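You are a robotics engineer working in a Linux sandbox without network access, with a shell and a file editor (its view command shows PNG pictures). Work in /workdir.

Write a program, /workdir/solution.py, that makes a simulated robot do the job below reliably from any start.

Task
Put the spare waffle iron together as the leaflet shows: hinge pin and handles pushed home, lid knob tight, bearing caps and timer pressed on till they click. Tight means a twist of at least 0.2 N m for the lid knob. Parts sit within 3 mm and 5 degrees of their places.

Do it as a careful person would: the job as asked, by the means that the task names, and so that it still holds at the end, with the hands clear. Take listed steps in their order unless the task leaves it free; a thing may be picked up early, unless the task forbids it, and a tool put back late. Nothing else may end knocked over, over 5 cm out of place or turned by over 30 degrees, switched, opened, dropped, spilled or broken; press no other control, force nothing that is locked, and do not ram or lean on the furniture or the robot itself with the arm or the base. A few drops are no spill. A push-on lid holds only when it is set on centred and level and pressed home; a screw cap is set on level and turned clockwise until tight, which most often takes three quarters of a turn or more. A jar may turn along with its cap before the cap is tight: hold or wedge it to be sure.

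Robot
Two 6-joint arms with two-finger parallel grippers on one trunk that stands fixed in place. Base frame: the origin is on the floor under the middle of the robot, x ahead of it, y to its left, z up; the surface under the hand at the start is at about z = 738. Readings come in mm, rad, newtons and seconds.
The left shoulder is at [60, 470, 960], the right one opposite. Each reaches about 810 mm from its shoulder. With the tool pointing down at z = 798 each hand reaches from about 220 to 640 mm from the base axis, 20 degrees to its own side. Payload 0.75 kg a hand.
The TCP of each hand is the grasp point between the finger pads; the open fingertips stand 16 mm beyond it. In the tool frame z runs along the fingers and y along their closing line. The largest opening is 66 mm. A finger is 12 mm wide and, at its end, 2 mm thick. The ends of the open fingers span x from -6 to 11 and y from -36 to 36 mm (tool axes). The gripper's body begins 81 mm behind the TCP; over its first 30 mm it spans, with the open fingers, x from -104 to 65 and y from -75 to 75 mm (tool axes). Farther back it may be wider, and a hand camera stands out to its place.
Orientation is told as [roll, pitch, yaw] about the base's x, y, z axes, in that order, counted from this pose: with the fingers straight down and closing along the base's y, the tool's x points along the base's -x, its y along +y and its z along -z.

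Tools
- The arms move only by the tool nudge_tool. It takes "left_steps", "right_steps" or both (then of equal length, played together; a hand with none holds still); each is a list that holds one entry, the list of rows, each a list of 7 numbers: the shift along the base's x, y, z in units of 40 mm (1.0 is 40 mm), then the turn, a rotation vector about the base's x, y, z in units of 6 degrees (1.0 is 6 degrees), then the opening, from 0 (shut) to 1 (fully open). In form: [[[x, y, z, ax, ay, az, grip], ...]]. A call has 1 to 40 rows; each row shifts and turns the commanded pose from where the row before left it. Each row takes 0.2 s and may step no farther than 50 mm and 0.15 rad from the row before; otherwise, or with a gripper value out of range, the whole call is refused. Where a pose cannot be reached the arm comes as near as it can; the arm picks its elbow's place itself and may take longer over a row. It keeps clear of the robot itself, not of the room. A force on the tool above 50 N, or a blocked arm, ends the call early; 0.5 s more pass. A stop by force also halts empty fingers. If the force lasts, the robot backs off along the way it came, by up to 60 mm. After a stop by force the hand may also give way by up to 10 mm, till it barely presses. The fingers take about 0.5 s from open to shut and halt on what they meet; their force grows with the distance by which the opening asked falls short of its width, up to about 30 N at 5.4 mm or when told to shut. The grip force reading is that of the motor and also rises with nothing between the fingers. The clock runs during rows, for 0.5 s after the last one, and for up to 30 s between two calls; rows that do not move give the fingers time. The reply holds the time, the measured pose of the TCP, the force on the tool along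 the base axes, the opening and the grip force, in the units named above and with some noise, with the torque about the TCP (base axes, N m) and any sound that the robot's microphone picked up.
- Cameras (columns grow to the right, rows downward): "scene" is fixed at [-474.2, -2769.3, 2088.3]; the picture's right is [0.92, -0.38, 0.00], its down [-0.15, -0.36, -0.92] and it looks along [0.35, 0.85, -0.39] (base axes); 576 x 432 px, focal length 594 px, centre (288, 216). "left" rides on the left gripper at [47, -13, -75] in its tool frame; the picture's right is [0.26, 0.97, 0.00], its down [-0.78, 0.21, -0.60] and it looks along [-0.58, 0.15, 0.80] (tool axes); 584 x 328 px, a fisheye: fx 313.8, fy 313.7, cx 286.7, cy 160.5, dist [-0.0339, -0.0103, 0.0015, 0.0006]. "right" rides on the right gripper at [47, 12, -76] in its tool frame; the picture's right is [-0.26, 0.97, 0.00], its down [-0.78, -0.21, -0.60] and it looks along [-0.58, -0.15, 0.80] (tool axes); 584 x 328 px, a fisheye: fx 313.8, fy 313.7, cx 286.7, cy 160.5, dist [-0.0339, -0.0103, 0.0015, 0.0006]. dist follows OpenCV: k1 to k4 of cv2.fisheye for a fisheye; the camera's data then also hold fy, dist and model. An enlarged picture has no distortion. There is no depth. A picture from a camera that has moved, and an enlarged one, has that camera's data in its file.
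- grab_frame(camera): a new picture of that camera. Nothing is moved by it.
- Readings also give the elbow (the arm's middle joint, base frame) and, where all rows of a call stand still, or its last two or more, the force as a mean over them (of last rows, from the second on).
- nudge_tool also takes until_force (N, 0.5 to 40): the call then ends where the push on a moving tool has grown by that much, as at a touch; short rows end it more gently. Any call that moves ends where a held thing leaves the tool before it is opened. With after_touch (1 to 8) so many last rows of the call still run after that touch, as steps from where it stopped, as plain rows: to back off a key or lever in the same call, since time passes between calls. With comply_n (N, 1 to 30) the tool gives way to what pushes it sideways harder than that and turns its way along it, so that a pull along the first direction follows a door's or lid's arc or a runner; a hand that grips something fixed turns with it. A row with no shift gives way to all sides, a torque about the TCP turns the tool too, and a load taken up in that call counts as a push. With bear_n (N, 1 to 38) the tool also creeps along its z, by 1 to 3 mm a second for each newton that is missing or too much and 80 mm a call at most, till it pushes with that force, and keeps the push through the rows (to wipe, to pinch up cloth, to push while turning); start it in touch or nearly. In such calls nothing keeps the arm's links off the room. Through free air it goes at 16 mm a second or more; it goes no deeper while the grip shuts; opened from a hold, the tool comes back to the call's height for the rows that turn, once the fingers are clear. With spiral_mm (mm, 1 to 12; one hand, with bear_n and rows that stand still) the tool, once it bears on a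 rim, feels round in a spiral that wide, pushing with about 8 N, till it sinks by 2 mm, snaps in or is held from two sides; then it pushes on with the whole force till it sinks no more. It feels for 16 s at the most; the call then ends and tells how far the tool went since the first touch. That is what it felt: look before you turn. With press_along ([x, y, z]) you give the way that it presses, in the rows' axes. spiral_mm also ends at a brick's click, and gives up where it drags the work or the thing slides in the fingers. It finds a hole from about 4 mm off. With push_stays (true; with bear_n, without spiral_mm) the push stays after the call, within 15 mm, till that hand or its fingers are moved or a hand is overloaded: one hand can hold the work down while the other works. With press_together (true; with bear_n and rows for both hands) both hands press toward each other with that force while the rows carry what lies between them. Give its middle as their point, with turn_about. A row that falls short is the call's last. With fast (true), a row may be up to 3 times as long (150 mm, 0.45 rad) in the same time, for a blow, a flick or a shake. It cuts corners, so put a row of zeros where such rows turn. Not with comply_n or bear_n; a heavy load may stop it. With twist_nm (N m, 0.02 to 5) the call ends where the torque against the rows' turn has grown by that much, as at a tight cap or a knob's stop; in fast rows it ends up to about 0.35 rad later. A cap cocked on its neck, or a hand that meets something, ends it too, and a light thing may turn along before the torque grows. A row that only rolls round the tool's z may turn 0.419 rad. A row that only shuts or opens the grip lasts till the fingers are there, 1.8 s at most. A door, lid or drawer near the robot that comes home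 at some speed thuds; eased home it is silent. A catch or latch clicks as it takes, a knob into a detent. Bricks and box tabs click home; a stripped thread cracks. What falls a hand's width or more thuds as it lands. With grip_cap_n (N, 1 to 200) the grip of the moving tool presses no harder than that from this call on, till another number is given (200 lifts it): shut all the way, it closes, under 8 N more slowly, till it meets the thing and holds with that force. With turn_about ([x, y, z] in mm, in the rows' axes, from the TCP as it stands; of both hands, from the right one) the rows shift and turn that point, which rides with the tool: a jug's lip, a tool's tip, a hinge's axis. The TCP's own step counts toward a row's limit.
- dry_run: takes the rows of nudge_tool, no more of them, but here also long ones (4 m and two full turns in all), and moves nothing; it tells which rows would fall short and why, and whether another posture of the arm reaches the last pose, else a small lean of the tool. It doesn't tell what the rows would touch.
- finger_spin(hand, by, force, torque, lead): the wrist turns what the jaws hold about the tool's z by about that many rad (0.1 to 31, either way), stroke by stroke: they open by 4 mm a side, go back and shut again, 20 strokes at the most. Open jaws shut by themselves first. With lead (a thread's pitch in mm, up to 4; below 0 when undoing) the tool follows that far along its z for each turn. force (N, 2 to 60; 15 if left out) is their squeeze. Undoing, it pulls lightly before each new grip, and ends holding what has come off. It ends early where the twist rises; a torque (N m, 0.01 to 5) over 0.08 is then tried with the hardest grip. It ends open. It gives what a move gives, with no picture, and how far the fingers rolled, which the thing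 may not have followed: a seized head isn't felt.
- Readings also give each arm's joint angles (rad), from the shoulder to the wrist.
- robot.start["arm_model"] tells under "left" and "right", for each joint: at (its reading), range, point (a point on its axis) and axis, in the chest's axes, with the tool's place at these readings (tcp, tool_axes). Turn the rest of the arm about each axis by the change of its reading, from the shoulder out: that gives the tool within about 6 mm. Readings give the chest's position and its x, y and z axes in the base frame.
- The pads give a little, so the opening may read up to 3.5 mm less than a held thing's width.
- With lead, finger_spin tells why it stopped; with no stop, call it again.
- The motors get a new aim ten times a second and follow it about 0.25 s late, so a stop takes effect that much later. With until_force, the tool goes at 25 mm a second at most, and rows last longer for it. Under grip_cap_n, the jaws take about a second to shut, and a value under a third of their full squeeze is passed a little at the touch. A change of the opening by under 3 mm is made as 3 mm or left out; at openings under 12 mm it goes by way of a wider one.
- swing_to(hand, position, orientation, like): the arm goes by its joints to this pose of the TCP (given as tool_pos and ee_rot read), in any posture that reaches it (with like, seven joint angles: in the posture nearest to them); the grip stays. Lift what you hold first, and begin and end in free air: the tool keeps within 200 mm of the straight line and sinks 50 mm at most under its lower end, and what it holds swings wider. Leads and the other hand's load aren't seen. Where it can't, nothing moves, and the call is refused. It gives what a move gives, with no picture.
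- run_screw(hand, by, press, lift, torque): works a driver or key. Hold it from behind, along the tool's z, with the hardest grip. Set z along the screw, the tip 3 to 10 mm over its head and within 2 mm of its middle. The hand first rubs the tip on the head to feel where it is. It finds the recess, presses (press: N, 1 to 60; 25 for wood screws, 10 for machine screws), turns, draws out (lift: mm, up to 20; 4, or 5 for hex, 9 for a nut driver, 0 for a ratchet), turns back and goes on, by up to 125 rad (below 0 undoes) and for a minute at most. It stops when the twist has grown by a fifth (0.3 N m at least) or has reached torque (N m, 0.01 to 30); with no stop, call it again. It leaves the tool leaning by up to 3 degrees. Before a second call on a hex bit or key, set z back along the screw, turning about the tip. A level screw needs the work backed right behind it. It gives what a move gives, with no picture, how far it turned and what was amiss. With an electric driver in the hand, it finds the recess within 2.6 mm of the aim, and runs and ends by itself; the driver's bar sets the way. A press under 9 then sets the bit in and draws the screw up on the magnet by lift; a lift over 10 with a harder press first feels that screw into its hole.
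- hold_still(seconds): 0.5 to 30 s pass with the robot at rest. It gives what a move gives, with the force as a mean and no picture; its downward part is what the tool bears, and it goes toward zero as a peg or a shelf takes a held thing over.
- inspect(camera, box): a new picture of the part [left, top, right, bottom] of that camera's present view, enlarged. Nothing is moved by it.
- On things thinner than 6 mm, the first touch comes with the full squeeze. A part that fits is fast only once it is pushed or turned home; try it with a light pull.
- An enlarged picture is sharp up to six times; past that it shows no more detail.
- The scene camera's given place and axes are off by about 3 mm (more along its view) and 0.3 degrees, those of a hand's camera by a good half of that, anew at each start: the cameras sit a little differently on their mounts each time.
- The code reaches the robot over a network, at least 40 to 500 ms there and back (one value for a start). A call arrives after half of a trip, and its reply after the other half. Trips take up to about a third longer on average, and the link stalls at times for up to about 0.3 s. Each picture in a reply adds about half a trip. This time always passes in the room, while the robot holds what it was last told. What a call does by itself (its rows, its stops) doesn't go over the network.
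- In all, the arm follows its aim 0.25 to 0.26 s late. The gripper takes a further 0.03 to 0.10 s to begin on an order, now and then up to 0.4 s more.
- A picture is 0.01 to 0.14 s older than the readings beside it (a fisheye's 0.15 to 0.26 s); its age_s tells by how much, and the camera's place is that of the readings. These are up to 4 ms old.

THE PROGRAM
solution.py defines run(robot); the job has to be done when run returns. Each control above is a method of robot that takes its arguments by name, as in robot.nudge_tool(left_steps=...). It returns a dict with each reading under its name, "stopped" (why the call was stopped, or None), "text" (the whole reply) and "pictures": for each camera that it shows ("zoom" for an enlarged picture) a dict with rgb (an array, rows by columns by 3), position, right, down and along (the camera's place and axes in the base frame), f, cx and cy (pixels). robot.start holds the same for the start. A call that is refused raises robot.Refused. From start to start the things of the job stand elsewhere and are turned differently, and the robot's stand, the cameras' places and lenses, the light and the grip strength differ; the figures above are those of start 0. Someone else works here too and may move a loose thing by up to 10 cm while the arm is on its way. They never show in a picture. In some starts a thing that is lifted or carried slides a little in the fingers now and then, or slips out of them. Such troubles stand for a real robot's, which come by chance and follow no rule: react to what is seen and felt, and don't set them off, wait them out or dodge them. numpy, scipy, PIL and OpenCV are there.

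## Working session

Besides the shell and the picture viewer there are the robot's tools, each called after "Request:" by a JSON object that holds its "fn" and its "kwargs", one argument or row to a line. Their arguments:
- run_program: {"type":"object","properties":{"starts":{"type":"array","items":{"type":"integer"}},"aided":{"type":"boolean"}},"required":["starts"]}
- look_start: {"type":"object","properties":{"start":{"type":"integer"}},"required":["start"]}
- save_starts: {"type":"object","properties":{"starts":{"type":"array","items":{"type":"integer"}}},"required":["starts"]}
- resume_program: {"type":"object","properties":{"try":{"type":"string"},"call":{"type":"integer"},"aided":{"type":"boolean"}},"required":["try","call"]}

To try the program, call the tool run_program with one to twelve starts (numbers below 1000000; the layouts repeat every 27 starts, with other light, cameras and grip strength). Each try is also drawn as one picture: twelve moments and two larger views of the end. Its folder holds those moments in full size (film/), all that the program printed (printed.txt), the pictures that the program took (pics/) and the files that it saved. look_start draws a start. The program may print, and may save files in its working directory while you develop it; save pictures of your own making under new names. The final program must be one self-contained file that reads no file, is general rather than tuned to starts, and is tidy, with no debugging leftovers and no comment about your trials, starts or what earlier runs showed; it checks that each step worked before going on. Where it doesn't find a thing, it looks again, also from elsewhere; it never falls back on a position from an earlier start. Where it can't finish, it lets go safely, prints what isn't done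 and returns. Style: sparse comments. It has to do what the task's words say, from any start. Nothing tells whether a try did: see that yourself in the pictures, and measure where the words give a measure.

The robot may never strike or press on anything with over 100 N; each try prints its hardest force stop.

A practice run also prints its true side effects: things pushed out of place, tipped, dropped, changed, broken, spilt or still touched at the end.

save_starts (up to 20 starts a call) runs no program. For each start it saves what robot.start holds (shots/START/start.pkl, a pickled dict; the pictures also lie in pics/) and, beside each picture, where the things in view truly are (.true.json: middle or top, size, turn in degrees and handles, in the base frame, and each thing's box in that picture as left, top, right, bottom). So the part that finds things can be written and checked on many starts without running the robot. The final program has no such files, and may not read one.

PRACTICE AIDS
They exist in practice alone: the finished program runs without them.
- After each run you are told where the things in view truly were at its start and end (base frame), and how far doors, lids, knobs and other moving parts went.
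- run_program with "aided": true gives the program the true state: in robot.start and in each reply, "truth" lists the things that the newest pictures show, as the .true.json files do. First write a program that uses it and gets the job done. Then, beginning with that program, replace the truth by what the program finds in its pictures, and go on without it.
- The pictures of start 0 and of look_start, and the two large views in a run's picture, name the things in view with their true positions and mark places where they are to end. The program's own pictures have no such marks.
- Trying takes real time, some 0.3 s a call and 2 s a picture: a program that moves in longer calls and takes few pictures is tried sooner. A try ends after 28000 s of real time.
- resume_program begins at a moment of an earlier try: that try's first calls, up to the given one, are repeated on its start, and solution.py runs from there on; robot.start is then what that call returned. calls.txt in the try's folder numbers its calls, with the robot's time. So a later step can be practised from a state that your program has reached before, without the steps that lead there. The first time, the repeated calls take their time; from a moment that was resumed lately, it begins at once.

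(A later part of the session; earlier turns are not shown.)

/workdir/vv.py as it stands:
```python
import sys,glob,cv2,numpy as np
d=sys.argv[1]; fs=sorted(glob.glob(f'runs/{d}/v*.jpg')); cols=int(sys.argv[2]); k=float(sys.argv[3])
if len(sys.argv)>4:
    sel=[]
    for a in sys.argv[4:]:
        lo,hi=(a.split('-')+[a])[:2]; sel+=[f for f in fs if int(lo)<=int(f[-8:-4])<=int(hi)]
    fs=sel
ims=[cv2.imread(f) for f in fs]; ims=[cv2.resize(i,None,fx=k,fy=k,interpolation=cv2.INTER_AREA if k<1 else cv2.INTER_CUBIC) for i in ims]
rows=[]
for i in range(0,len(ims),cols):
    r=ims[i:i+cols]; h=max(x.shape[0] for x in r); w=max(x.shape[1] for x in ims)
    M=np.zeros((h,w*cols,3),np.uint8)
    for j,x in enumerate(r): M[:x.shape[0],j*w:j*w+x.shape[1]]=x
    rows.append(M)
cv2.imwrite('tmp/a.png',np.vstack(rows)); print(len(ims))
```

```bash
cd /workdir; grep -n -E "REPORT|^####|TROUBLE|STOP|stop" runs/049_start24/out.txt | awk '/c9[0-9][0-9] /{f=1} f' | cut -c1-190 | head -70; grep -n -i "force" runs/049_start24/calls.txt | head -5; head -5 runs/049_start24/calls.txt; sed -n 1,177p src/dev_log.py
```

```text
1085:   REPORT c900 lid vs seat (-1.8 0.2 -0.4 | -0.0 0.1 -0.3) truth [402.0, -202.0, 908.0] z[885.0, 931.0] yaw -85.0 tilt 0
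1086:   REPORT c900 lid vs seat (-1.1 0.0 -0.4 | -0.0 0.1 -0.4) truth [402.0, -202.0, 908.0] z[885.0, 931.0] yaw -85.0 tilt 0
1087:#### attempt done=10 hinge pin c900 t1710 cpu198
1149:   REPORT c936 hinge pin vs seat (0.2 -32.6 -1.2 | -0.9 0.6 0.3) truth [341.0, -28.0, 894.0] z[883.0, 905.0] yaw -84.0 tilt 2
1173:   REPORT c947 hinge pin vs seat (0.3 -13.5 -1.0 | -0.4 -0.5 -0.4) truth [361.0, -26.0, 895.0] z[883.0, 906.0] yaw -85.0 tilt 2
1194:   REPORT c955 hinge pin vs seat (0.0 -0.1 0.3 | 0.6 -0.8 -0.9) truth [374.0, -25.0, 895.0] z[884.0, 905.0] yaw -85.0 tilt 1
1208:   REPORT c961 hinge pin vs seat (-0.3 -0.4 -1.0 | -2.7 5.0 -0.7) truth [374.0, -27.0, 895.0] z[884.0, 906.0] yaw -85.0 tilt 8
1209:#### attempt done=11 lid knob c961 t1818 cpu209
1243:   REPORT c992 lid knob vs seat (0.7 -0.6 5.2 | -0.3 -0.5 0.1) truth [397.0, -142.0, 935.0] z[925.0, 946.0] yaw 156.0 tilt 1
1248:   REPORT c998 lid knob vs seat (0.4 -0.6 4.8 | -0.0 -0.8 -0.1) truth [397.0, -141.0, 935.0] z[925.0, 946.0] yaw 156.0 tilt 0
1261:   REPORT c1012 lid knob vs seat (0.6 -0.2 4.5 | -0.3 -1.2 -0.1) truth [397.0, -142.0, 934.0] z[924.0, 945.0] yaw -141.0 tilt 1
1269:   REPORT c1021 lid knob vs seat (0.5 -0.3 3.6 | -0.7 -1.2 0.1) truth [396.0, -143.0, 933.0] z[923.0, 944.0] yaw -79.0 tilt 1
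1278:   REPORT c1030 lid knob vs seat (0.6 -0.0 2.6 | -0.9 -1.8 0.2) truth [397.0, -142.0, 932.0] z[922.0, 943.0] yaw -18.0 tilt 0
1287:   REPORT c1039 lid knob vs seat (1.1 0.8 1.2 | -0.5 -1.3 0.3) truth [397.0, -140.0, 931.0] z[921.0, 942.0] yaw 47.0 tilt 0
1288:   !! call 1047 nudge_tool {'stopped': 'stopped in row 36 (right hand): the torque grew by the amount asked; the commanded pose is now the measured one'}
1297:   REPORT c1056 lid knob vs seat (1.1 0.9 -0.0 | 0.2 -1.4 0.5) truth [395.0, -139.0, 930.0] z[920.0, 941.0] yaw 117.0 tilt 0
1305:   REPORT c1061 lid knob vs seat (1.1 0.7 -0.3 | -0.2 -0.8 0.5) truth [395.0, -139.0, 930.0] z[920.0, 941.0] yaw 117.0 tilt 0
1306:#### attempt done=12 timer c1061 t2040 cpu219
1408:   REPORT c1152 timer vs seat (-0.0 0.0 5.2 | 0.6 0.4 -0.6) truth [401.0, -198.0, 936.0] z[925.0, 946.0] yaw -85.0 tilt 1
1419:   REPORT c1158 timer vs seat (0.1 -0.9 5.1 | -3.5 0.7 -0.4) truth [401.0, -198.0, 936.0] z[925.0, 946.0] yaw -86.0 tilt 1
1440:#### attempt done=13 handle c1179 t2218 cpu227
1490:   REPORT c1213 handle vs seat (40.7 -0.5 0.6 | 0.5 -0.5 -0.4) truth [419.0, -400.0, 906.0] z[895.0, 917.0] yaw -85.0 tilt 1
1509:   REPORT c1222 handle vs seat (34.0 -0.2 0.2 | -0.1 0.2 -0.0) truth [419.0, -393.0, 906.0] z[895.0, 917.0] yaw -85.0 tilt 1
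1534:   REPORT c1237 handle vs seat (0.1 0.3 -0.6 | 0.1 0.4 0.2) truth [415.0, -358.0, 906.0] z[896.0, 916.0] yaw -85.0 tilt 0
1551:   REPORT c1243 handle vs seat (-0.1 0.1 -0.2 | 0.4 0.3 0.1) truth [415.0, -359.0, 906.0] z[896.0, 916.0] yaw -85.0 tilt 0
1552:#### attempt done=14 frame c1243 t2318 cpu235
1572:   REPORT c1246 lid vs seat (-1.1 0.4 -0.5 | 0.0 0.3 0.1) truth [402.0, -201.0, 908.0] z[885.0, 931.0] yaw -85.0 tilt 0
1573:#### attempt done=14 frame c1246 t2322 cpu236
1587:   REPORT c1249 handle vs seat (-0.8 0.7 -1.0 | -0.0 0.1 0.2) truth [415.0, -360.0, 875.0] z[865.0, 885.0] yaw -85.0 tilt 0
1588:#### attempt done=14 frame c1249 t2326 cpu237
1606:   REPORT c1252 hinge pin vs seat (5.1 1.0 -0.2 | -2.2 9.6 2.5) truth [373.0, -25.0, 895.0] z[880.0, 909.0] yaw -84.0 tilt 55
1622:   REPORT c1254 hinge pin vs seat (6.0 0.8 -0.2 | -3.8 9.5 2.6) truth [373.0, -25.0, 895.0] z[880.0, 909.0] yaw -84.0 tilt 55
1637:   REPORT c1257 hinge pin vs seat (7.0 1.5 0.4 | -5.2 10.0 2.5) truth [373.0, -25.0, 895.0] z[880.0, 909.0] yaw -84.0 tilt 55
1638:TROUBLE c1257 Trouble('the hinge pin is not home') | <lambda> recheck do_step fit_pin push_home
1660:   REPORT c1262 hinge pin vs seat (7.3 1.0 0.7 | -5.4 10.5 2.7) truth [373.0, -25.0, 895.0] z[880.0, 909.0] yaw -84.0 tilt 55
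1675:   REPORT c1264 hinge pin vs seat (7.5 1.0 1.0 | -5.6 10.6 2.6) truth [373.0, -25.0, 895.0] z[880.0, 909.0] yaw -84.0 tilt 55
1676:TROUBLE c1264 Trouble('the hinge pin is not home') | <lambda> recheck do_step fit_pin push_home
1703:   REPORT c1269 hinge pin vs seat (7.0 0.8 0.4 | -6.0 11.2 2.8) truth [373.0, -25.0, 895.0] z[880.0, 909.0] yaw -84.0 tilt 55
1718:   REPORT c1271 hinge pin vs seat (7.1 0.8 0.5 | -6.2 11.4 2.8) truth [373.0, -25.0, 895.0] z[880.0, 909.0] yaw -84.0 tilt 55
1719:TROUBLE c1271 Trouble('the hinge pin is not home') | <lambda> recheck do_step fit_pin push_home
1778:   !! call 1289 nudge_tool {'stopped': 'stopped in row 37 (right hand): the force on the tool passed its limit at 58 N (the readings are from after the stop); the commanded pose is now 
1790:   REPORT c1297 hinge pin vs seat (-1.0 -4.4 4.7 | -3.3 15.2 0.5) truth [360.0, -37.0, 895.0] z[883.0, 907.0] yaw -81.0 tilt 7
1809:   REPORT c1312 hinge pin vs seat (-0.2 -0.9 -0.3 | -1.2 1.5 0.7) truth [362.0, -36.0, 895.0] z[884.0, 906.0] yaw -82.0 tilt 1
1 0.9 s swing_to
2 6.4 s nudge_tool
3 7.4 s swing_to
4 11.5 s nudge_tool
5 13.2 s nudge_tool


import pickle, time, copy
np.set_printoptions(suppress=True, precision=2, linewidth=200)
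OUT = open("out.txt", "w")
def say(*a):
    print(*a, file=OUT, flush=True)
NAMES = {'waffle iron frame': (FRAME, 0), 'drip pan': (PAN, 0), 'bearing block': (BLOCK, 0), 'iron housing': (HOUSING, -41), 'eared waffle grid': (EARED, 0),
         'bossed waffle grid': (BOSSED, 0), 'iron lid': (LID, -62.5), 'hinge pin': (PIN, 0), 'iron handle': (HANDLE, 0), 'bearing cap': (CAP, 0), 'lid knob': (KNOB, 0), 'clip-on timer': (TIMER, 0)}
def true_parts(reply):
    return [(NAMES[t['name']][0], flat(*t['centre'][:2], t['foot_top_z'][0], t['yaw'] * DEG) @ flat(NAMES[t['name']][1], 0, 0), t) for t in reply.get('truth', []) if t['name'] in NAMES]
def show(T):
    return '(%.1f %.1f %.1f | %.1f %.1f %.1f)' % (*T[:3, 3], *Rotation.from_matrix(T[:3, :3]).as_euler('xyz', degrees=True))
class Spy:
    def __init__(self, robot):
        self.robot, self.start, self.Refused, self.n, self.truth, self.pic = robot, robot.start, robot.Refused, 0, true_parts(robot.start), None
    def __getattr__(self, name):
        def call(**kw):
            r = getattr(self.robot, name)(**kw); self.n += 1
            if r.get('truth'):
                new = true_parts(r)
                for k in {k for k, _, _ in new}:
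                    mine, old = [t for t in new if t[0] is k], [t for t in self.truth if t[0] is k]
                    for t in mine:
                        if old: old.pop(int(np.argmin([gap(o[1], t[1])[0] for o in old])))
                    self.truth = [t for t in self.truth if t[0] is not k] + mine + old
            if r.get('pictures'): self.pic = list(r['pictures'].values())[0]
            extra = {k: v for k, v in r.items() if not k.startswith(("left_", "right_", "chest", "stopped in")) and k not in ("text", "pictures", "truth", "time", "head pan, tilt") and v is not None and 'times;' not in k and 'joints allow' not in k and k not in ('taken', 'stops so far')}
            if extra: say('   !! call', self.n, name, str(extra)[:420])
            return r
        return call
class Logged:
    views = None
    def picture(self, arm, *a, **k):
        view = super().picture(arm, *a, **k)
        self.flush(); self.cur = (self.robot.n, view, [])
        if self.views is not None:
            self.views.append(dict(n=self.robot.n, hand=arm.hand, pic=self.robot.pic, reply={k: v for k, v in self.reply.items() if k not in ('pictures', 'truth')}, eye=arm.eye.pose(), truth=[(k.name, T) for k, T, t in self.robot.truth]))
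        return view
    def flush(self):
        if getattr(self, 'cur', None):
            n, view, marks = self.cur
            im = (255 * (view.rgb / 255.) ** 0.75).astype(np.uint8); im[~view.free] = im[~view.free] // 2 + np.uint8([0, 0, 60])
            for uv, good in marks:
                for u in uv: cv2.circle(im, tuple(np.round(u * 8).astype(int)), 4, (0, 255, 0) if good else (255, 0, 255), -1, cv2.LINE_AA, 3)
            cv2.putText(im, '%d %s' % (n, view.arm.hand), (3, 14), 0, 0.5, (255, 255, 0))
            cv2.imwrite('v%04d.jpg' % n, im[..., ::-1], [cv2.IMWRITE_JPEG_QUALITY, 90]); self.cur = None
    def record(self, view, part, fit, good):
        if getattr(self, 'cur', None) and self.cur[1] is view: self.cur[2].append((fit.trace().uv, good))
        name = part.kind.name if hasattr(part, 'kind') else 'fingers'
        err = ''
        ts = [T for k, T, t in self.robot.truth if hasattr(part, 'kind') and k is part.kind]
        if ts:
            P = part.pose(); T = min(ts, key=lambda T: np.linalg.norm(T[:3, 3] - P[:3, 3]))
            err = 'err %s %.1f' % (P[:3, 3] - T[:3, 3], wrap(yaw_of(P) - yaw_of(T), 2 * np.pi / part.kind.turns if part.kind.turns else 1e-9) / DEG)
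        say('    v%d %s %-13s %s m%.2f n%3d s%4.1f d%s %s' % (self.robot.n, view.arm.hand[0], name, 'ok ' if good else 'BAD', fit.match, fit.shown, fit.strain, show(inv(fit.C0) @ fit.C), err))
    def noted(self, view, trials):
        for t in sorted(trials, key=lambda t: -t.rank)[:4]:
            fit, kind = t.fit, t.kind
            if t.rank > 0.3:
                P = view.arm.eye.pose() @ fit.C
                k, B, _ = min(self.robot.truth, key=lambda t: np.linalg.norm(t[1][:2, 3] - P[:2, 3]), default=(kind, P, 0))
                say('      try v%d %-13s r%.2f %s m%.2f n%3d s%4.1f tint %.2f sh%s f%s at %s  true %s %.0f mm %.0f deg' % (self.robot.n, kind.name, t.rank, 'GOOD' if t.good else 'no  ', fit.match, fit.shown, fit.strain, tint(view, kind, fit.C), *by_pieces(fit, kind), P[:2, 3].round(), k.name, np.linalg.norm(B[:2, 3] - P[:2, 3]), wrap(yaw_of(P) - yaw_of(B), 2 * np.pi / (kind.turns or 99)) / DEG))
    def noted_end(self, view, part, k, pixels, shown):
        say('      end v%d k%d px %.0f shown %.2f sense %.2f' % (self.robot.n, k, pixels, shown, part.sense))
    def advanced(self, arm, goal, way, force):
        say('      adv c%d %s F%.1f left %.1f off %s w%.1f f%s dq%s' % (self.robot.n, arm.hand[0], force, (goal()[:3, 3] - arm.pose()[:3, 3]) @ way, show(pose(arm.pose()[:3, 3] - goal()[:3, 3], arm.pose()[:3, :3] @ goal()[:3, :3].T)), arm.width, arm.force.round(), ((arm.aim + arm.sag(arm.q) - arm.q) / DEG).round(1)))
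    def take(self, arm, part, grip):
        T = part.pose() @ grip.T
        say('== take', part.kind.name, arm.hand, 'c%d r %.0f tilt %.0f slant %.0f' % (self.robot.n, np.linalg.norm((T[:3, 3] - shoulder(arm.hand))[:2]), np.arccos(-T[2, 2] * .99999) / DEG, grip.slant / DEG))
        super().take(arm, part, grip)
        say('   held w%.1f' % arm.width, show(inv(pose(PAD)) @ part.local @ grip.shut @ pose(PAD)))
    moves = None
    def send(self, plans, **how):
        r = super().send(plans, **how)
        if self.moves is not None:
            for arm in plans:
                self.moves.append(dict(n=self.robot.n, hand=arm.hand, q=arm.q.copy(), aim=arm.aim.copy(), side=arm.side.copy(), load=arm.load(arm.q), free=arm.touching is None and r, bias=arm.bias.copy(), force=arm.force, moment=np.array(self.reply[arm.hand + '_moment']), sag=arm.sag(arm.q), pushing=arm.pushing))
        return r

def save_state(w, name):
    robot, w.robot, cur, w.cur, views, w.views = w.robot, None, getattr(w, 'cur', None), None, w.views, None
    kinds = {id(k): n for n, k in globals().items() if isinstance(k, Kind)}; shapes = {id(k.shape): n for n, k in globals().items() if isinstance(k, Kind)}
    class P(pickle.Pickler):
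        def persistent_id(self, o):
            if id(o) in kinds: return ('k', kinds[id(o)])
            if id(o) in shapes: return ('s', shapes[id(o)])
            if isinstance(o, type) and globals().get(o.__name__) is o: return ('c', o.__name__)
    with open('state_%s_%d.pkl' % (name, robot.n), 'wb') as f: P(f).dump({k: v for k, v in w.__dict__.items() if k not in ('moves', 'reply')})
    say('## saved', name, robot.n)
    w.robot, w.cur, w.views = robot, cur, views
def load_state(cls, robot, blob, n):
    import io, base64, zlib
    class U(pickle.Unpickler):
        def persistent_load(self, p):
            return globals()[p[1]].shape if p[0] == 's' else globals()[p[1]]
    w = cls.__new__(cls); w.__dict__.update(U(io.BytesIO(zlib.decompress(base64.b64decode(blob)))).load()); w.robot = Spy(robot); w.robot.n = n
    return w
def truth_init(w):
    zt = w.robot.truth[0][1][2, 3]
    for k, T, t in w.robot.truth:
        w.parts.append(Part(w.belief, k, w.table, shifted(T, (0, 0, -zt)), spread(3, 3, 0.15, 0.05, 0.05, 1)))
    w.leaflet = apply(w.of_kind(FRAME)[0].pose(), crust(corners(pm(260), (135, 345), (0, 275)), 12.0))
    for arm in w.arms: w.rest(arm)
    for arm in w.arms: w.calibrate_mount(arm)
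    for arm, spots in ((w.right, ((600, -170), (380, -150), (690, -640), (390, -560))), (w.left, ((600, -100), (380, -80), (400, 230), (680, 380)))):
        for spot in spots:
            w.go_to_any(arm, w.viewpoints(arm, vec(*spot, 740), 450, (70, 60, 50), (290, 150)))
            w.measure_all(w.picture(arm), within=620)
        w.rest(arm)
def finish(w):
    w.flush(); pickle.dump(w.moves, open('moves.pkl', 'wb'))
    if w.views is not None: pickle.dump(w.views, open('views.pkl', 'wb'))
def _report(self, seat):
    tr = ''; part = seat.part
    ts = [t for k, T, t in self.robot.truth if k is part.kind]
    if ts:
        t = min(ts, key=lambda t: np.linalg.norm(np.array(t['centre']) - part.centre()))
        tr = 'truth %s z%s yaw %s tilt %s' % (t['centre'], t['foot_top_z'], t['yaw'], t['tilt'])
    say('   REPORT c%d' % self.robot.n, part.kind.name, 'vs seat', show(inv(seat.pose()) @ part.pose()), tr)
Logged.report = _report
def _troubled(self, t):
    import traceback
    say('TROUBLE c%d' % self.robot.n, repr(t), '|', ' '.join(f.name for f in traceback.extract_tb(t.__traceback__)[1:]))
Logged.troubled = _troubled
class Full(Logged, Job):
    def look_at(self, arm, at, d):
        say('=== look', arm.hand, at.round(), 'turn', self.turn, 'c%d cpu %.0f' % (self.robot.n, time.process_time()), [k.name for k in self.missing()])
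        super().look_at(arm, at, d)
    def lose(self, part):
        say('LOST c%d' % self.robot.n, part.kind.name); return super().lose(part)
    def steps(self):
        st = super().steps()
        if not hasattr(self, 'seats'): self.seats = [s for _, s in st]
        return [(f, s) for (f, _), s in zip(st, self.seats)]
    def attempt(self, action, most):
        say('#### attempt done=%d' % self.done, (ORDER + (FRAME,))[self.done].name if self.frame.fitted else 'table', 'c%d t%.0f cpu%.0f' % (self.robot.n, self.reply['time'], time.process_time()))
        save_state(self, 's%d' % self.done if self.frame.fitted else 'table')
        return super().attempt(action, most)
    def go_on(self):
        if not self.frame.fitted: self.attempt(self.prepare, 8)
        steps = self.steps(); self.assemble(steps[self.done:]); self.check_over(steps)
def judge(w):
    """the true state against the seats"""
    w.robot.grab_frame(camera='scene')
    F = [T for k, T, t in w.robot.truth if k is FRAME][0]; ideal = {}
    for s in getattr(w, 'seats', []):
        B = (F if s.base is w.frame else ideal[s.base.kind]) @ (flat(0, 0, 106) if s.kind is HOUSING else flat(0, 0, s.local[2, 3]) if s.kind in (BOSSED, KNOB) else s.local); ideal[s.kind] = B
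        _, T, t = min([t for t in w.robot.truth if t[0] is s.kind], key=lambda t: gap(t[1], B)[0])
        D = inv(B) @ T
        say('JUDGE %-14s %s yaw %.1f height %.1f tilt %d' % (s.kind.name, apply(D, s.kind.shape.middle) - s.kind.shape.middle, wrap(yaw_of(D), 2 * np.pi / (s.kind.turns or 9999)) / DEG, t['foot_top_z'][1] - t['foot_top_z'][0], t['tilt']))
def full_run(w, action):
    import traceback
    try:
        action(); say('FINISHED')
    except Exception:
        traceback.print_exc(file=OUT); say('FAILED')
    try:
        w.stand_back(); judge(w)
    except Exception:
        traceback.print_exc(file=OUT)
    finish(w)
def run_steps(w, first, last):
    w.frame.fitted = True
    if not hasattr(w, 'seats'): w.seats = [s for _, s in w.steps()]
    for k, (step, _) in enumerate(w.steps()):
        if first <= k <= last:
            say('#### step', k, step.__name__, 'c%d t%.0f cpu%.0f' % (w.robot.n, w.reply['time'], time.process_time()))
            w.do_step(step, w.seats[k]); save_state(w, 's%d' % (k + 1))
def patch(w):
    for k, v in dict(clicks=0, pops=0, lost=[], turn=0, leads=[], handled=[]).items(): w.__dict__.setdefault(k, v)
    for p in w.parts:
        for k, v in dict(trust=3, sense=1, rested=p.local).items(): p.__dict__.setdefault(k, v)
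    if not hasattr(w, 'probe'): w.probe = Part(w.belief, KNOB, w.table, np.eye(4), np.zeros((6, 6)))
    for arm in w.arms:
        arm.eased = arm.watched = None; arm.slipped = False
        if not hasattr(arm, 'borne'): arm.borne, arm.borne_at = 0.0, np.zeros(3)
```

```bash
cd /workdir; rm -f tmp/a.png; python vv.py 049_start24 3 0.8 0955 0961 1251 1252 1297 1312; ls tmp/a.png
```

```text
6
tmp/a.png
```

View /workdir/tmp/a.png

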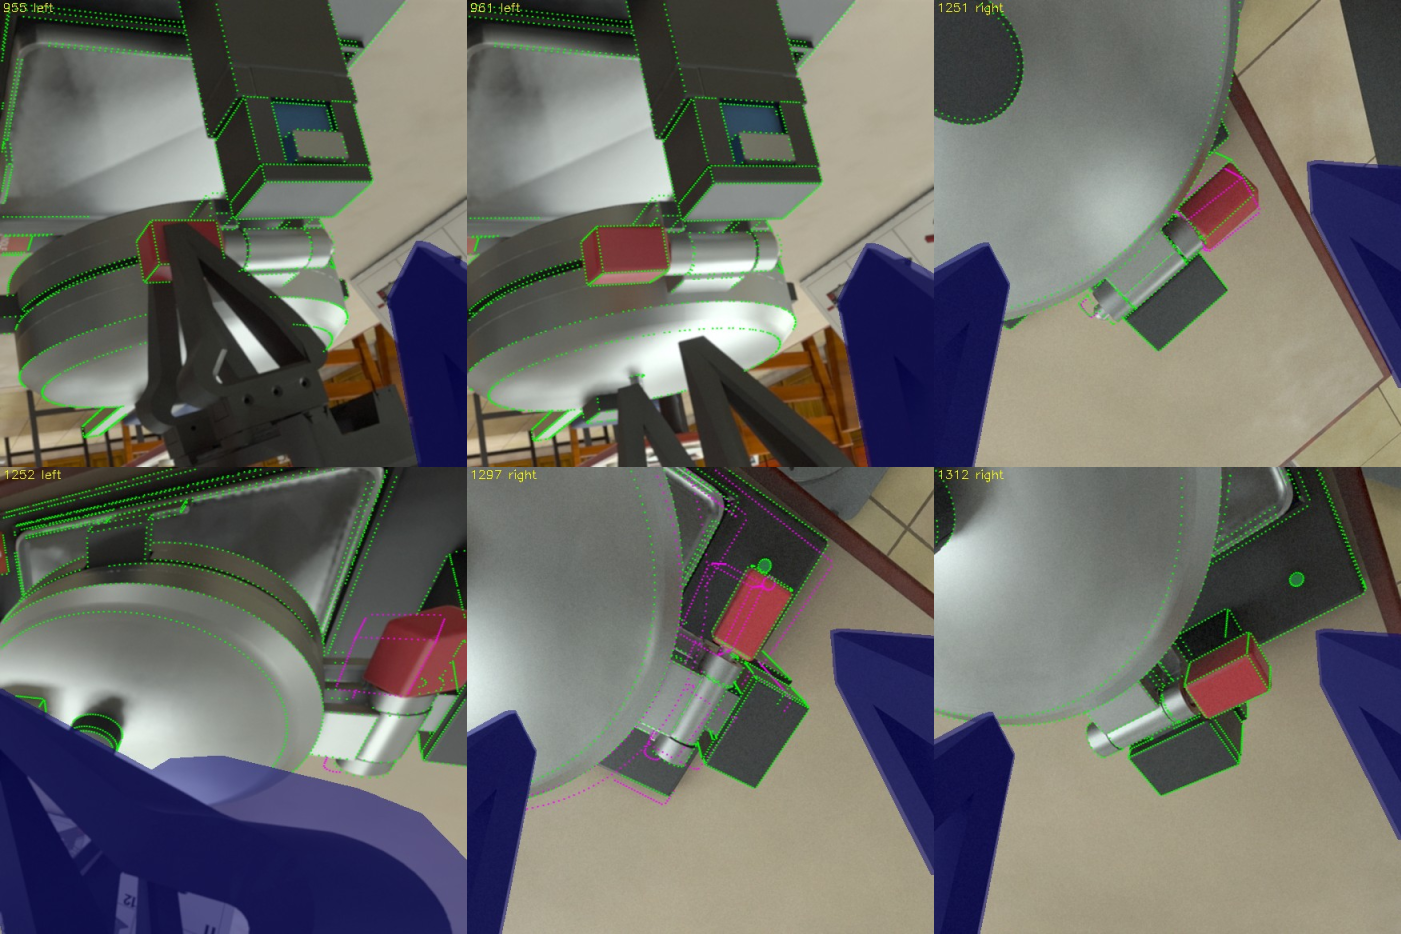

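```bash
cd /workdir; sed -n 1,171p src/d_parts.py
```

```text
# ---------------------------------------------------------------- the parts, in mm from the middle of their foot

BOTH = (-1, 1)


def frame_shape(s):
    s.box(pm(170), pm(105), (2, 17.6), r=3)
    s.prism(rectangle(pm(105.5), pm(95.5)), (17.6, 20.5), caps=(INNER, CREASE), sides=False)
    s.prism(rectangle(pm(101.5), pm(91.5))[::-1], (17.6, 20.5), caps=(INNER, CREASE), sides=False)
    s.solid(cuboid(pm(105.5), pm(95.5), (17.6, 20.5)), cuboid(pm(101.5), pm(91.5), (0, 50)))
    for x in (-150, 150):
        s.box(pm(14.8, x), pm(27.7), (17.6, 104), r=0.8, caps=(INNER, CREASE), solid=False)
        s.solid(cuboid(pm(14.8, x), pm(27.7), (17.6, 104)), cuboid(pm(8.2, x), pm(12.2), (90, 120)), r=1)
        s.prism(rectangle(pm(7, x), pm(11))[::-1], (90, 102.8), caps=(None, CREASE), sides=False)
        s.prism(rectangle(pm(8.2, x), pm(12.2))[::-1], (90, 104), caps=(None, CREASE), sides=False)
    s.patch(pm(22, 140), pm(20, -71.7), 18.1)
    s.ring(4, 19, (1, 0), (0, 1), centre=(-140, -72))


def pan_shape(s):
    for k in BOTH:
        for a, b, out in (((k * 100, -80), (k * 100, 80), k * EX), ((-90, k * 90), (90, k * 90), k * EY)):
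            c, d = a - 2 * out[:2], b - 2 * out[:2]
            s.line((*a, 16.3), (*b, 16.3), out, EZ)
            s.line((*c, 16.3), (*d, 16.3), -out, EZ)
            s.line((*a, 0), (*b, 0), out, -EZ, r=3)
            s.line((*c, 2), (*d, 2), -out, EZ, INNER)
        s.box(pm(22), pm(1.5, k * 88.5), (17, 32))
    s.solid(cuboid(pm(100), pm(90), (0, 16.3)), cuboid(pm(98), pm(88), (2, 50)), r=2)


def block_shape(s):
    half = [(19, 12), (19, 38.5), (17.5, 40), (12.9, 40), (11.4, 38.5), (11.4, 28)]
    s.prism(half + [(-y, z) for y, z in half[::-1]], pm(12), "x")
    s.box(pm(6.5), pm(10.5), (0, 12), caps=(CREASE, None))
    s.solid(cuboid(pm(12), pm(19), (12, 28)))
    for k in BOTH:
        s.solid(hull([(x, k * y, z) for x in pm(12) for y, z in half]))


def knuckle(s, y, z, keep):
    s.rod(9, y, (z, -116), "y")
    for end, k in zip(y, BOTH):
        s.ring(9, end, (1, 0), (0, k), centre=(z, -116), axis="y", keep=keep)
        s.ring(4.6, end, (-1, 0), (0, k), centre=(z, -116), axis="y")


def housing_shape(s):
    for radius, k in ((95, 1), (89.5, -1)):
        s.ring(radius, 26, (k, 0), (0, 1), keep=lambda P: np.abs(P[:, 0]) > 0.19)
    s.ring(95, 0.8, (1, 0), (0, -1), r=3)
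    s.ring(88, 4, (-1, 0), (0, 1), INNER)
    s.rod(95, (3, 26), solid=False)
    s.solid(drum(95, (0, 26)), drum(89.5, (4, 99)), r=2)
    s.box((-168, -94), pm(11), (14.3, 26), skip=(1,))
    s.box((94, 180), pm(11), (14.3, 26), skip=(3,))
    s.box((180, 250), pm(7), (15, 25), skip=(3,))
    for k in BOTH:
        for j in BOTH:
            s.line((j * 15.7, k * 88.5, 26), (j * 15.7, k * 93.5, 26), (-j, 0, 0), EZ)
        knuckle(s, pm(5.8, k * 21.8), 40, lambda P: P[:, 2] > -0.6)
        s.box((-121.5, -93), pm(5.5, k * 21.5), (15.5, 25), skip=(1,))


def cap_shape(s):
    s.box(pm(15.4), pm(24.4), (28, 36.2), r=1.5)
    for k in BOTH:
        s.box(pm(15.5), pm(5.55, k * 18.95), (0, 28), caps=(CREASE, None), solid=False, skip=(1 - k,))
        s.solid(cuboid(pm(15.5), pm(5.55, k * 18.95), (0, 28)), cuboid(pm(12.5), pm(19.5), (-5, 50)))
        for j in BOTH:
            s.line((j * 15.5, k * 13.4, 1), (j * 15.5, k * 13.4, 28), (j, 0, 0), (0, -k, 0))
            s.line((j * 12.5, k * 13.4, 1), (j * 12.5, k * 13.4, 28), (-j, 0, 0), (0, -k, 0))


def handle_shape(s):
    s.prism(rectangle(pm(12), (0, 20)), (-36.8, 29.5), "x")
    s.solid(cuboid((-36.8, 29.5), pm(12), (0, 20)), cuboid((-50, 20), pm(8), pm(6.1, 10)))
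    s.box((29.5, 37), pm(12), (0, 20), r=2, skip=(3,))
    s.prism(rectangle(pm(8), pm(6.1, 10))[::-1], (-35.4, 20), "x", caps=(CREASE, None), sides=False)


def eared_shape(s):
    s.ring(87, 25, (1, 0), (0, 1), keep=lambda P: np.abs(P[:, 0]) > 0.16)
    s.ring(81.1, 25, (-1, 0), (0, 1))
    s.ring(87, 0, (1, 0), (0, -1), r=1)
    s.rod(87, (2, 25), solid=False)
    s.solid(drum(87, (0, 25)), drum(81.1, (10, 99)), r=1)
    for k in BOTH:
        s.box(pm(14), pm(14, k * 101), (13.2, 25), skip=(1 - k,))
    for i in range(-3, 4):
        for j in range(-3, 4):
            if i * i + j * j <= 9:
                s.box(pm(6.15, i * 23), pm(6.15, j * 23), (10, 18), caps=(None, CREASE), sides=False)


def bossed_shape(s):
    s.ring(86.8, 15.2, (1, 0), (0, 1), r=1)
    s.ring(87, 6, (1, 0), (0, -1), r=1)
    s.rod(87, (7, 14), solid=False)
    s.solid(drum(87, (6, 15.2)), r=1.5)
    for radius, foot, top in ((11, 15.4, 37.3), (3.5, 37.4, 57.6)):
        s.rod(radius, (foot, top))
        s.ring(radius, top, (1, 0), (0, 1), r=0.6)
        s.ring(radius, foot, (1, 0), (0, 1), INNER)


def lid_shape(s):
    s.ring(94.4, 0, (1, 0), (0, -1))
    s.rod(95, (0.6, 24.7))
    s.ring(95, 24.7, (1, 0), (1, 1))
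    s.ring(84, 34.4, (1, 1), (0.1, 1))
    s.solid(drum(84, (0, 34.4)))
    s.ring(4.5, 35, (-1, 0), (0, 1))
    s.box((40.5, 75), pm(11.7), (35, 46), caps=(None, CREASE))
    s.box((96, 250), pm(7.1), (17, 27), skip=(3,))
    knuckle(s, pm(15), 10, lambda P: P[:, 0] < 0.5)
    s.box((-110.4, -94), pm(15), (8, 19.5), skip=(1,))


def pin_shape(s):
    s.box(pm(10), (-45, -15), (0, 20), r=2)
    s.rod(4, (-15, 44.5), (10, 0), "y")
    s.ring(4, 44.5, (1, 0), (0, 1), centre=(10, 0), axis="y", r=0.5)


def knob_shape(s):
    s.rod(15, (6.2, 18.6))
    s.ring(15, 18.6, (1, 0), (1, 1))
    s.ring(13.3, 21, (1, 1), (0, 1))
    s.ring(15, 6.2, (1, 0), (1, -1))
    s.solid(drum(13.3, (6, 21)))
    s.rod(8.8, (0, 6))
    s.ring(8.8, 0, (1, 0), (0, -1))
    s.ring(5, 0, (-1, 0), (0, -1), weight=2)


def timer_shape(s):
    s.box(pm(24), pm(18), (10, 19.5), r=2)
    s.box(pm(24), pm(18), (0, 10), caps=(CREASE, None))
    s.prism(rectangle(pm(18), pm(12))[::-1], (0, 10), caps=(CREASE, None), sides=False)
    s.patch(pm(19), (-1.4, 14.4), 19.7)
    s.ring(4.5, 20.5, (1, 0), (0, 1), centre=(0, -9.4))


class Kind:
    """turns: how many ways round it looks the same (0: any); centre: of its weight; weight: about, in N."""

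    def __init__(self, name, draw, step, turns, centre, weight):
        self.name, self.turns, self.centre, self.weight = name, turns, vec(*centre), weight
        self.shape = Shape(step)
        draw(self.shape)
        self.shape.done()
        self.skin = self.shape.skin(3.0)
        self.coarse = thinned(self.skin, 9.0)
        self.field = 2.2 * self.shape.size + 80


FRAME = Kind("frame", frame_shape, 2.5, 1, (0, 0, 20), 12)
PAN = Kind("drip pan", pan_shape, 3, 2, (0, 0, 4), 1.4)
BLOCK = Kind("bearing block", block_shape, 1.5, 2, (0, 0, 21), 0.2)
HOUSING = Kind("housing", housing_shape, 2.5, 1, (8, 0, 12), 5.5)
CAP = Kind("bearing cap", cap_shape, 1.5, 2, (0, 0, 22), 0.2)
HANDLE = Kind("handle", handle_shape, 1.5, 1, (2, 0, 10), 0.2)
EARED = Kind("eared grid", eared_shape, 3, 2, (0, 0, 10), 6.5)
BOSSED = Kind("bossed grid", bossed_shape, 2.5, 0, (0, 0, 10), 7.2)
LID = Kind("lid", lid_shape, 2.5, 1, (12, 0, 22), 5.5)
PIN = Kind("hinge pin", pin_shape, 1.5, 1, (0, -18, 10), 0.3)
KNOB = Kind("lid knob", knob_shape, 1.5, 0, (0, 0, 12), 0.1)
TIMER = Kind("timer", timer_shape, 1.5, 1, (0, 0, 12), 0.2)
```

```bash
cd /workdir; sed -n 1720,1812p runs/049_start24/out.txt | grep -v -E "^    v[0-9]+ . (frame|drip|bearing|lid|housing|eared|timer|handle)" | cut -c1-200; grep -n "hinge pin" runs/049_start24/out.txt | awk -F: '$1>1205 && $1<1600' | cut -c1-150; rm -f tmp/a.png; python vv.py 049_start24 4 0.6 0963 0991 0998 1000 1012 1030 1056 1061 1151 1160 1245 1246
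```

```text
Traceback (most recent call last):
  File "solution.py", line 3642, in full_run
    action(); say('FINISHED')
    ~~~~~~^^
  File "solution.py", line 3469, in work
    self.check_over(steps)
    ~~~~~~~~~~~~~~~^^^^^^^
  File "solution.py", line 3455, in check_over
    self.attempt(lambda: self.recheck(step, seat), 3)
    ~~~~~~~~~~~~^^^^^^^^^^^^^^^^^^^^^^^^^^^^^^^^^^^^^
  File "solution.py", line 3626, in attempt
    return super().attempt(action, most)
           ~~~~~~~~~~~~~~~^^^^^^^^^^^^^^
  File "solution.py", line 3407, in attempt
    return action()
  File "solution.py", line 3455, in <lambda>
    self.attempt(lambda: self.recheck(step, seat), 3)
                         ~~~~~~~~~~~~^^^^^^^^^^^^
  File "solution.py", line 3441, in recheck
    self.do_step(step, seat)
    ~~~~~~~~~~~~^^^^^^^^^^^^
  File "solution.py", line 3426, in do_step
    step(seat)
    ~~~~^^^^^^
  File "solution.py", line 3289, in fit_pin
    self.push_home(seat, vec(0, -45, 10))
    ~~~~~~~~~~~~~~^^^^^^^^^^^^^^^^^^^^^^^
  File "solution.py", line 3175, in push_home
    raise Trouble(f"the {seat.kind.name} is not home")
<run_path>.Trouble: the hinge pin is not home
FAILED
JUDGE drip pan       [-0.91  1.08  0.  ] yaw 0.0 height 32.0 tilt 0
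JUDGE bearing block  [0.52 1.03 0.  ] yaw 0.0 height 40.0 tilt 0
JUDGE bearing block  [-0.56  0.12  0.  ] yaw 0.0 height 40.0 tilt 0
JUDGE housing        [-0.8  0.5  0. ] yaw 0.0 height 49.0 tilt 0
JUDGE bearing cap    [0.52 1.03 0.  ] yaw 1.0 height 37.0 tilt 0
JUDGE bearing cap    [-0.56  0.12  0.  ] yaw 0.0 height 36.0 tilt 0
JUDGE handle         [-0.18 -0.25  0.  ] yaw 0.0 height 20.0 tilt 0
JUDGE eared grid     [-1.    0.09  0.  ] yaw 0.0 height 25.0 tilt 0
JUDGE bossed grid    [-1.91  1.17  0.  ] yaw -0.0 height 58.0 tilt 0
JUDGE lid            [-1.21  0.66  0.  ] yaw 0.0 height 46.0 tilt 0
JUDGE hinge pin      [-0.57  0.11 -5.  ] yaw 1.0 height 29.0 tilt 55
JUDGE lid knob       [-1.99  0.17  0.  ] yaw 0.0 height 21.0 tilt 0
JUDGE timer          [-1.53  0.1  -1.  ] yaw -1.0 height 20.0 tilt 0
JUDGE handle         [-1.18 -0.16 -1.  ] yaw 0.0 height 20.0 tilt 0
TRUTH [(55, [880.0, 909.0])] est (7.1 0.8 0.5 | -6.2 11.4 2.8)
    v1277 r hinge pin     ok  m0.49 n 75 s 6.8 d(1.3 -0.7 1.1 | 0.2 -0.1 -0.3) err [ 0.64 -2.2   4.08] 2.8
      adv c1281 r F0.0 left 7.7 off (-7.3 3.3 7.2 | 0.2 -0.0 1.0) w35.0 f[-8. -5.  7.] dq[-1.6  1.7  0.3 -0.3  0.3 -0. ]
      adv c1282 r F0.0 left 7.1 off (-7.5 3.3 6.5 | 0.0 0.1 1.4) w35.5 f[-8. -4. 10.] dq[-1.9  1.7  0.5 -0.3 -0.4  0.1]
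      adv c1283 r F2.0 left 6.7 off (-7.3 3.6 6.2 | 0.2 0.1 1.0) w35.5 f[-3.  3. 13.] dq[-1.9  1.7  0.6 -0.3 -0.1 -0. ]
      adv c1284 r F4.0 left 5.3 off (-7.7 3.7 4.7 | 0.2 0.2 1.0) w35.0 f[-5.  2. 14.] dq[-2.   1.9  0.6 -0.4  0.  -0. ]
      adv c1285 r F4.0 left 3.9 off (-7.9 4.7 3.4 | 0.3 0.2 1.1) w35.2 f[-5.  2. 12.] dq[-2.1  1.9  0.6 -0.5  0.1  0.1]
      adv c1286 r F4.0 left 2.4 off (-8.2 5.7 2.0 | 0.3 0.4 1.1) w35.2 f[-6. -1. 13.] dq[-2.1  1.8  0.8 -0.7 -0.1  0.1]
      adv c1287 r F4.0 left 0.9 off (-8.2 6.1 0.5 | 0.4 0.4 1.1) w35.2 f[-4.  3. 12.] dq[-2.1  1.8  0.7 -0.7  0.1 -0. ]
   !! call 1289 nudge_tool {'stopped': 'stopped in row 37 (right hand): the force on the tool passed its limit at 58 N (the readings are from after the stop); the commanded pose is now the measured on
   !! call 1292 nudge_tool {'right hand out of reach, approached as far as the arm can': 'row 1 (row 1: joint 6 at its end (1 is at the shoulder); short by 0.0 mm and 0.052 rad)'}
ROLLED 30
    v1297 r hinge pin     BAD m0.24 n133 s 5.9 d(-2.3 -0.7 0.4 | -0.7 15.1 1.4) err [ 5.   -0.59  1.18] 3.3
    v1297 r hinge pin     ok  m0.75 n 86 s14.9 d(-10.1 -4.8 2.4 | 3.6 4.7 -2.0) err [-1.32  7.74  4.6 ] 0.7
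   REPORT c1297 hinge pin vs seat (-1.0 -4.4 4.7 | -3.3 15.2 0.5) truth [360.0, -37.0, 895.0] z[883.0, 907.0] yaw -81.0 tilt 7
    v1299 r hinge pin     ok  m0.82 n 62 s11.6 d(-0.9 0.6 -0.7 | 1.1 -2.2 -0.2) err [-1.28  7.91  3.77] 0.4
      adv c1303 r F0.0 left 0.5 off (0.2 -0.5 0.4 | -0.2 -0.1 0.3) w5.2 f[2. 2. 5.] dq[-0.   0.6  1.   0.4 -0.7 -0.1]
      adv c1304 r F0.0 left 0.5 off (-2.5 -1.1 0.5 | 0.4 0.1 0.1) w5.2 f[ -9. -15.   2.] dq[ 0.1  1.5 -0.9 -0.4  0.4  0. ]
      adv c1305 r F1.7 left 0.0 off (-2.3 -0.5 0.0 | -0.0 0.1 0.2) w5.5 f[-10. -15.   4.] dq[-0.3  1.6 -0.5 -0.1 -0.1 -0.3]
      adv c1306 r F2.0 left -0.2 off (-2.2 -0.4 -0.2 | -0.0 -0.0 0.5) w5.5 f[ -8. -13.   5.] dq[-0.4  1.8 -0.7 -0.1  0.  -0.2]
    v1312 r hinge pin     ok  m0.79 n121 s 5.0 d(0.6 -1.8 1.3 | -1.7 1.4 0.9) err [ 0.26  7.05 -1.09] 1.5
   REPORT c1312 hinge pin vs seat (-0.2 -0.9 -0.3 | -1.2 1.5 0.7) truth [362.0, -36.0, 895.0] z[884.0, 906.0] yaw -82.0 tilt 1
TRUTH [(1, [884.0, 906.0])] est (-0.2 -0.9 -0.3 | -1.2 1.5 0.7)
1207:    v961 l hinge pin     ok  m0.78 n119 s31.1 d(0.0 0.2 -0.8 | 2.6 3.5 -0.7) err [ 0.14  6.94 -2.09] -0.5
1208:   REPORT c961 hinge pin vs seat (-0.3 -0.4 -1.0 | -2.7 5.0 -0.7) truth [374.0, -27.0, 895.0] z[884.0, 906.0] yaw -85.0 tilt 8
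1252:    v1000 r hinge pin     ok  m0.72 n 19 s 4.0 d(-0.7 -0.9 0.2 | 0.1 0.2 0.1) err [-0.59  6.75  1.29] -0.8
1259:    v1012 l hinge pin     ok  m0.58 n 49 s 3.4 d(0.6 0.0 0.2 | 0.5 0.5 -1.0) err [-0.32  7.69  2.36] -1.3
1267:    v1021 l hinge pin     ok  m0.56 n 52 s 3.4 d(0.1 0.2 0.3 | 0.5 0.4 -0.6) err [-0.53  7.36  2.54] -1.6
1275:    v1030 l hinge pin     ok  m0.57 n 53 s 5.8 d(0.3 -0.2 0.5 | 0.6 0.5 0.2) err [-0.88  7.59  2.69] -2.5
1283:    v1039 l hinge pin     ok  m0.62 n 55 s 2.0 d(0.0 0.2 0.5 | 0.3 -0.3 0.1) err [-0.57  7.46  1.81] -2.6
1295:    v1056 l hinge pin     ok  m0.54 n 59 s 3.2 d(-0.4 0.2 -0.1 | -0.2 0.4 -0.2) err [-0.25  6.53  1.78] -1.9
1595:    v1251 r hinge pin     BAD m0.34 n 95 s 2.8 d(0.4 2.2 -0.9 | -0.4 0.0 -0.8) err [-0.    6.3   2.51] -2.7
1596:    v1251 r hinge pin     ok  m0.60 n 82 s 8.3 d(6.2 1.8 1.9 | -0.8 2.9 4.7) err [2.01 0.55 2.7 ] 1.9
12
```

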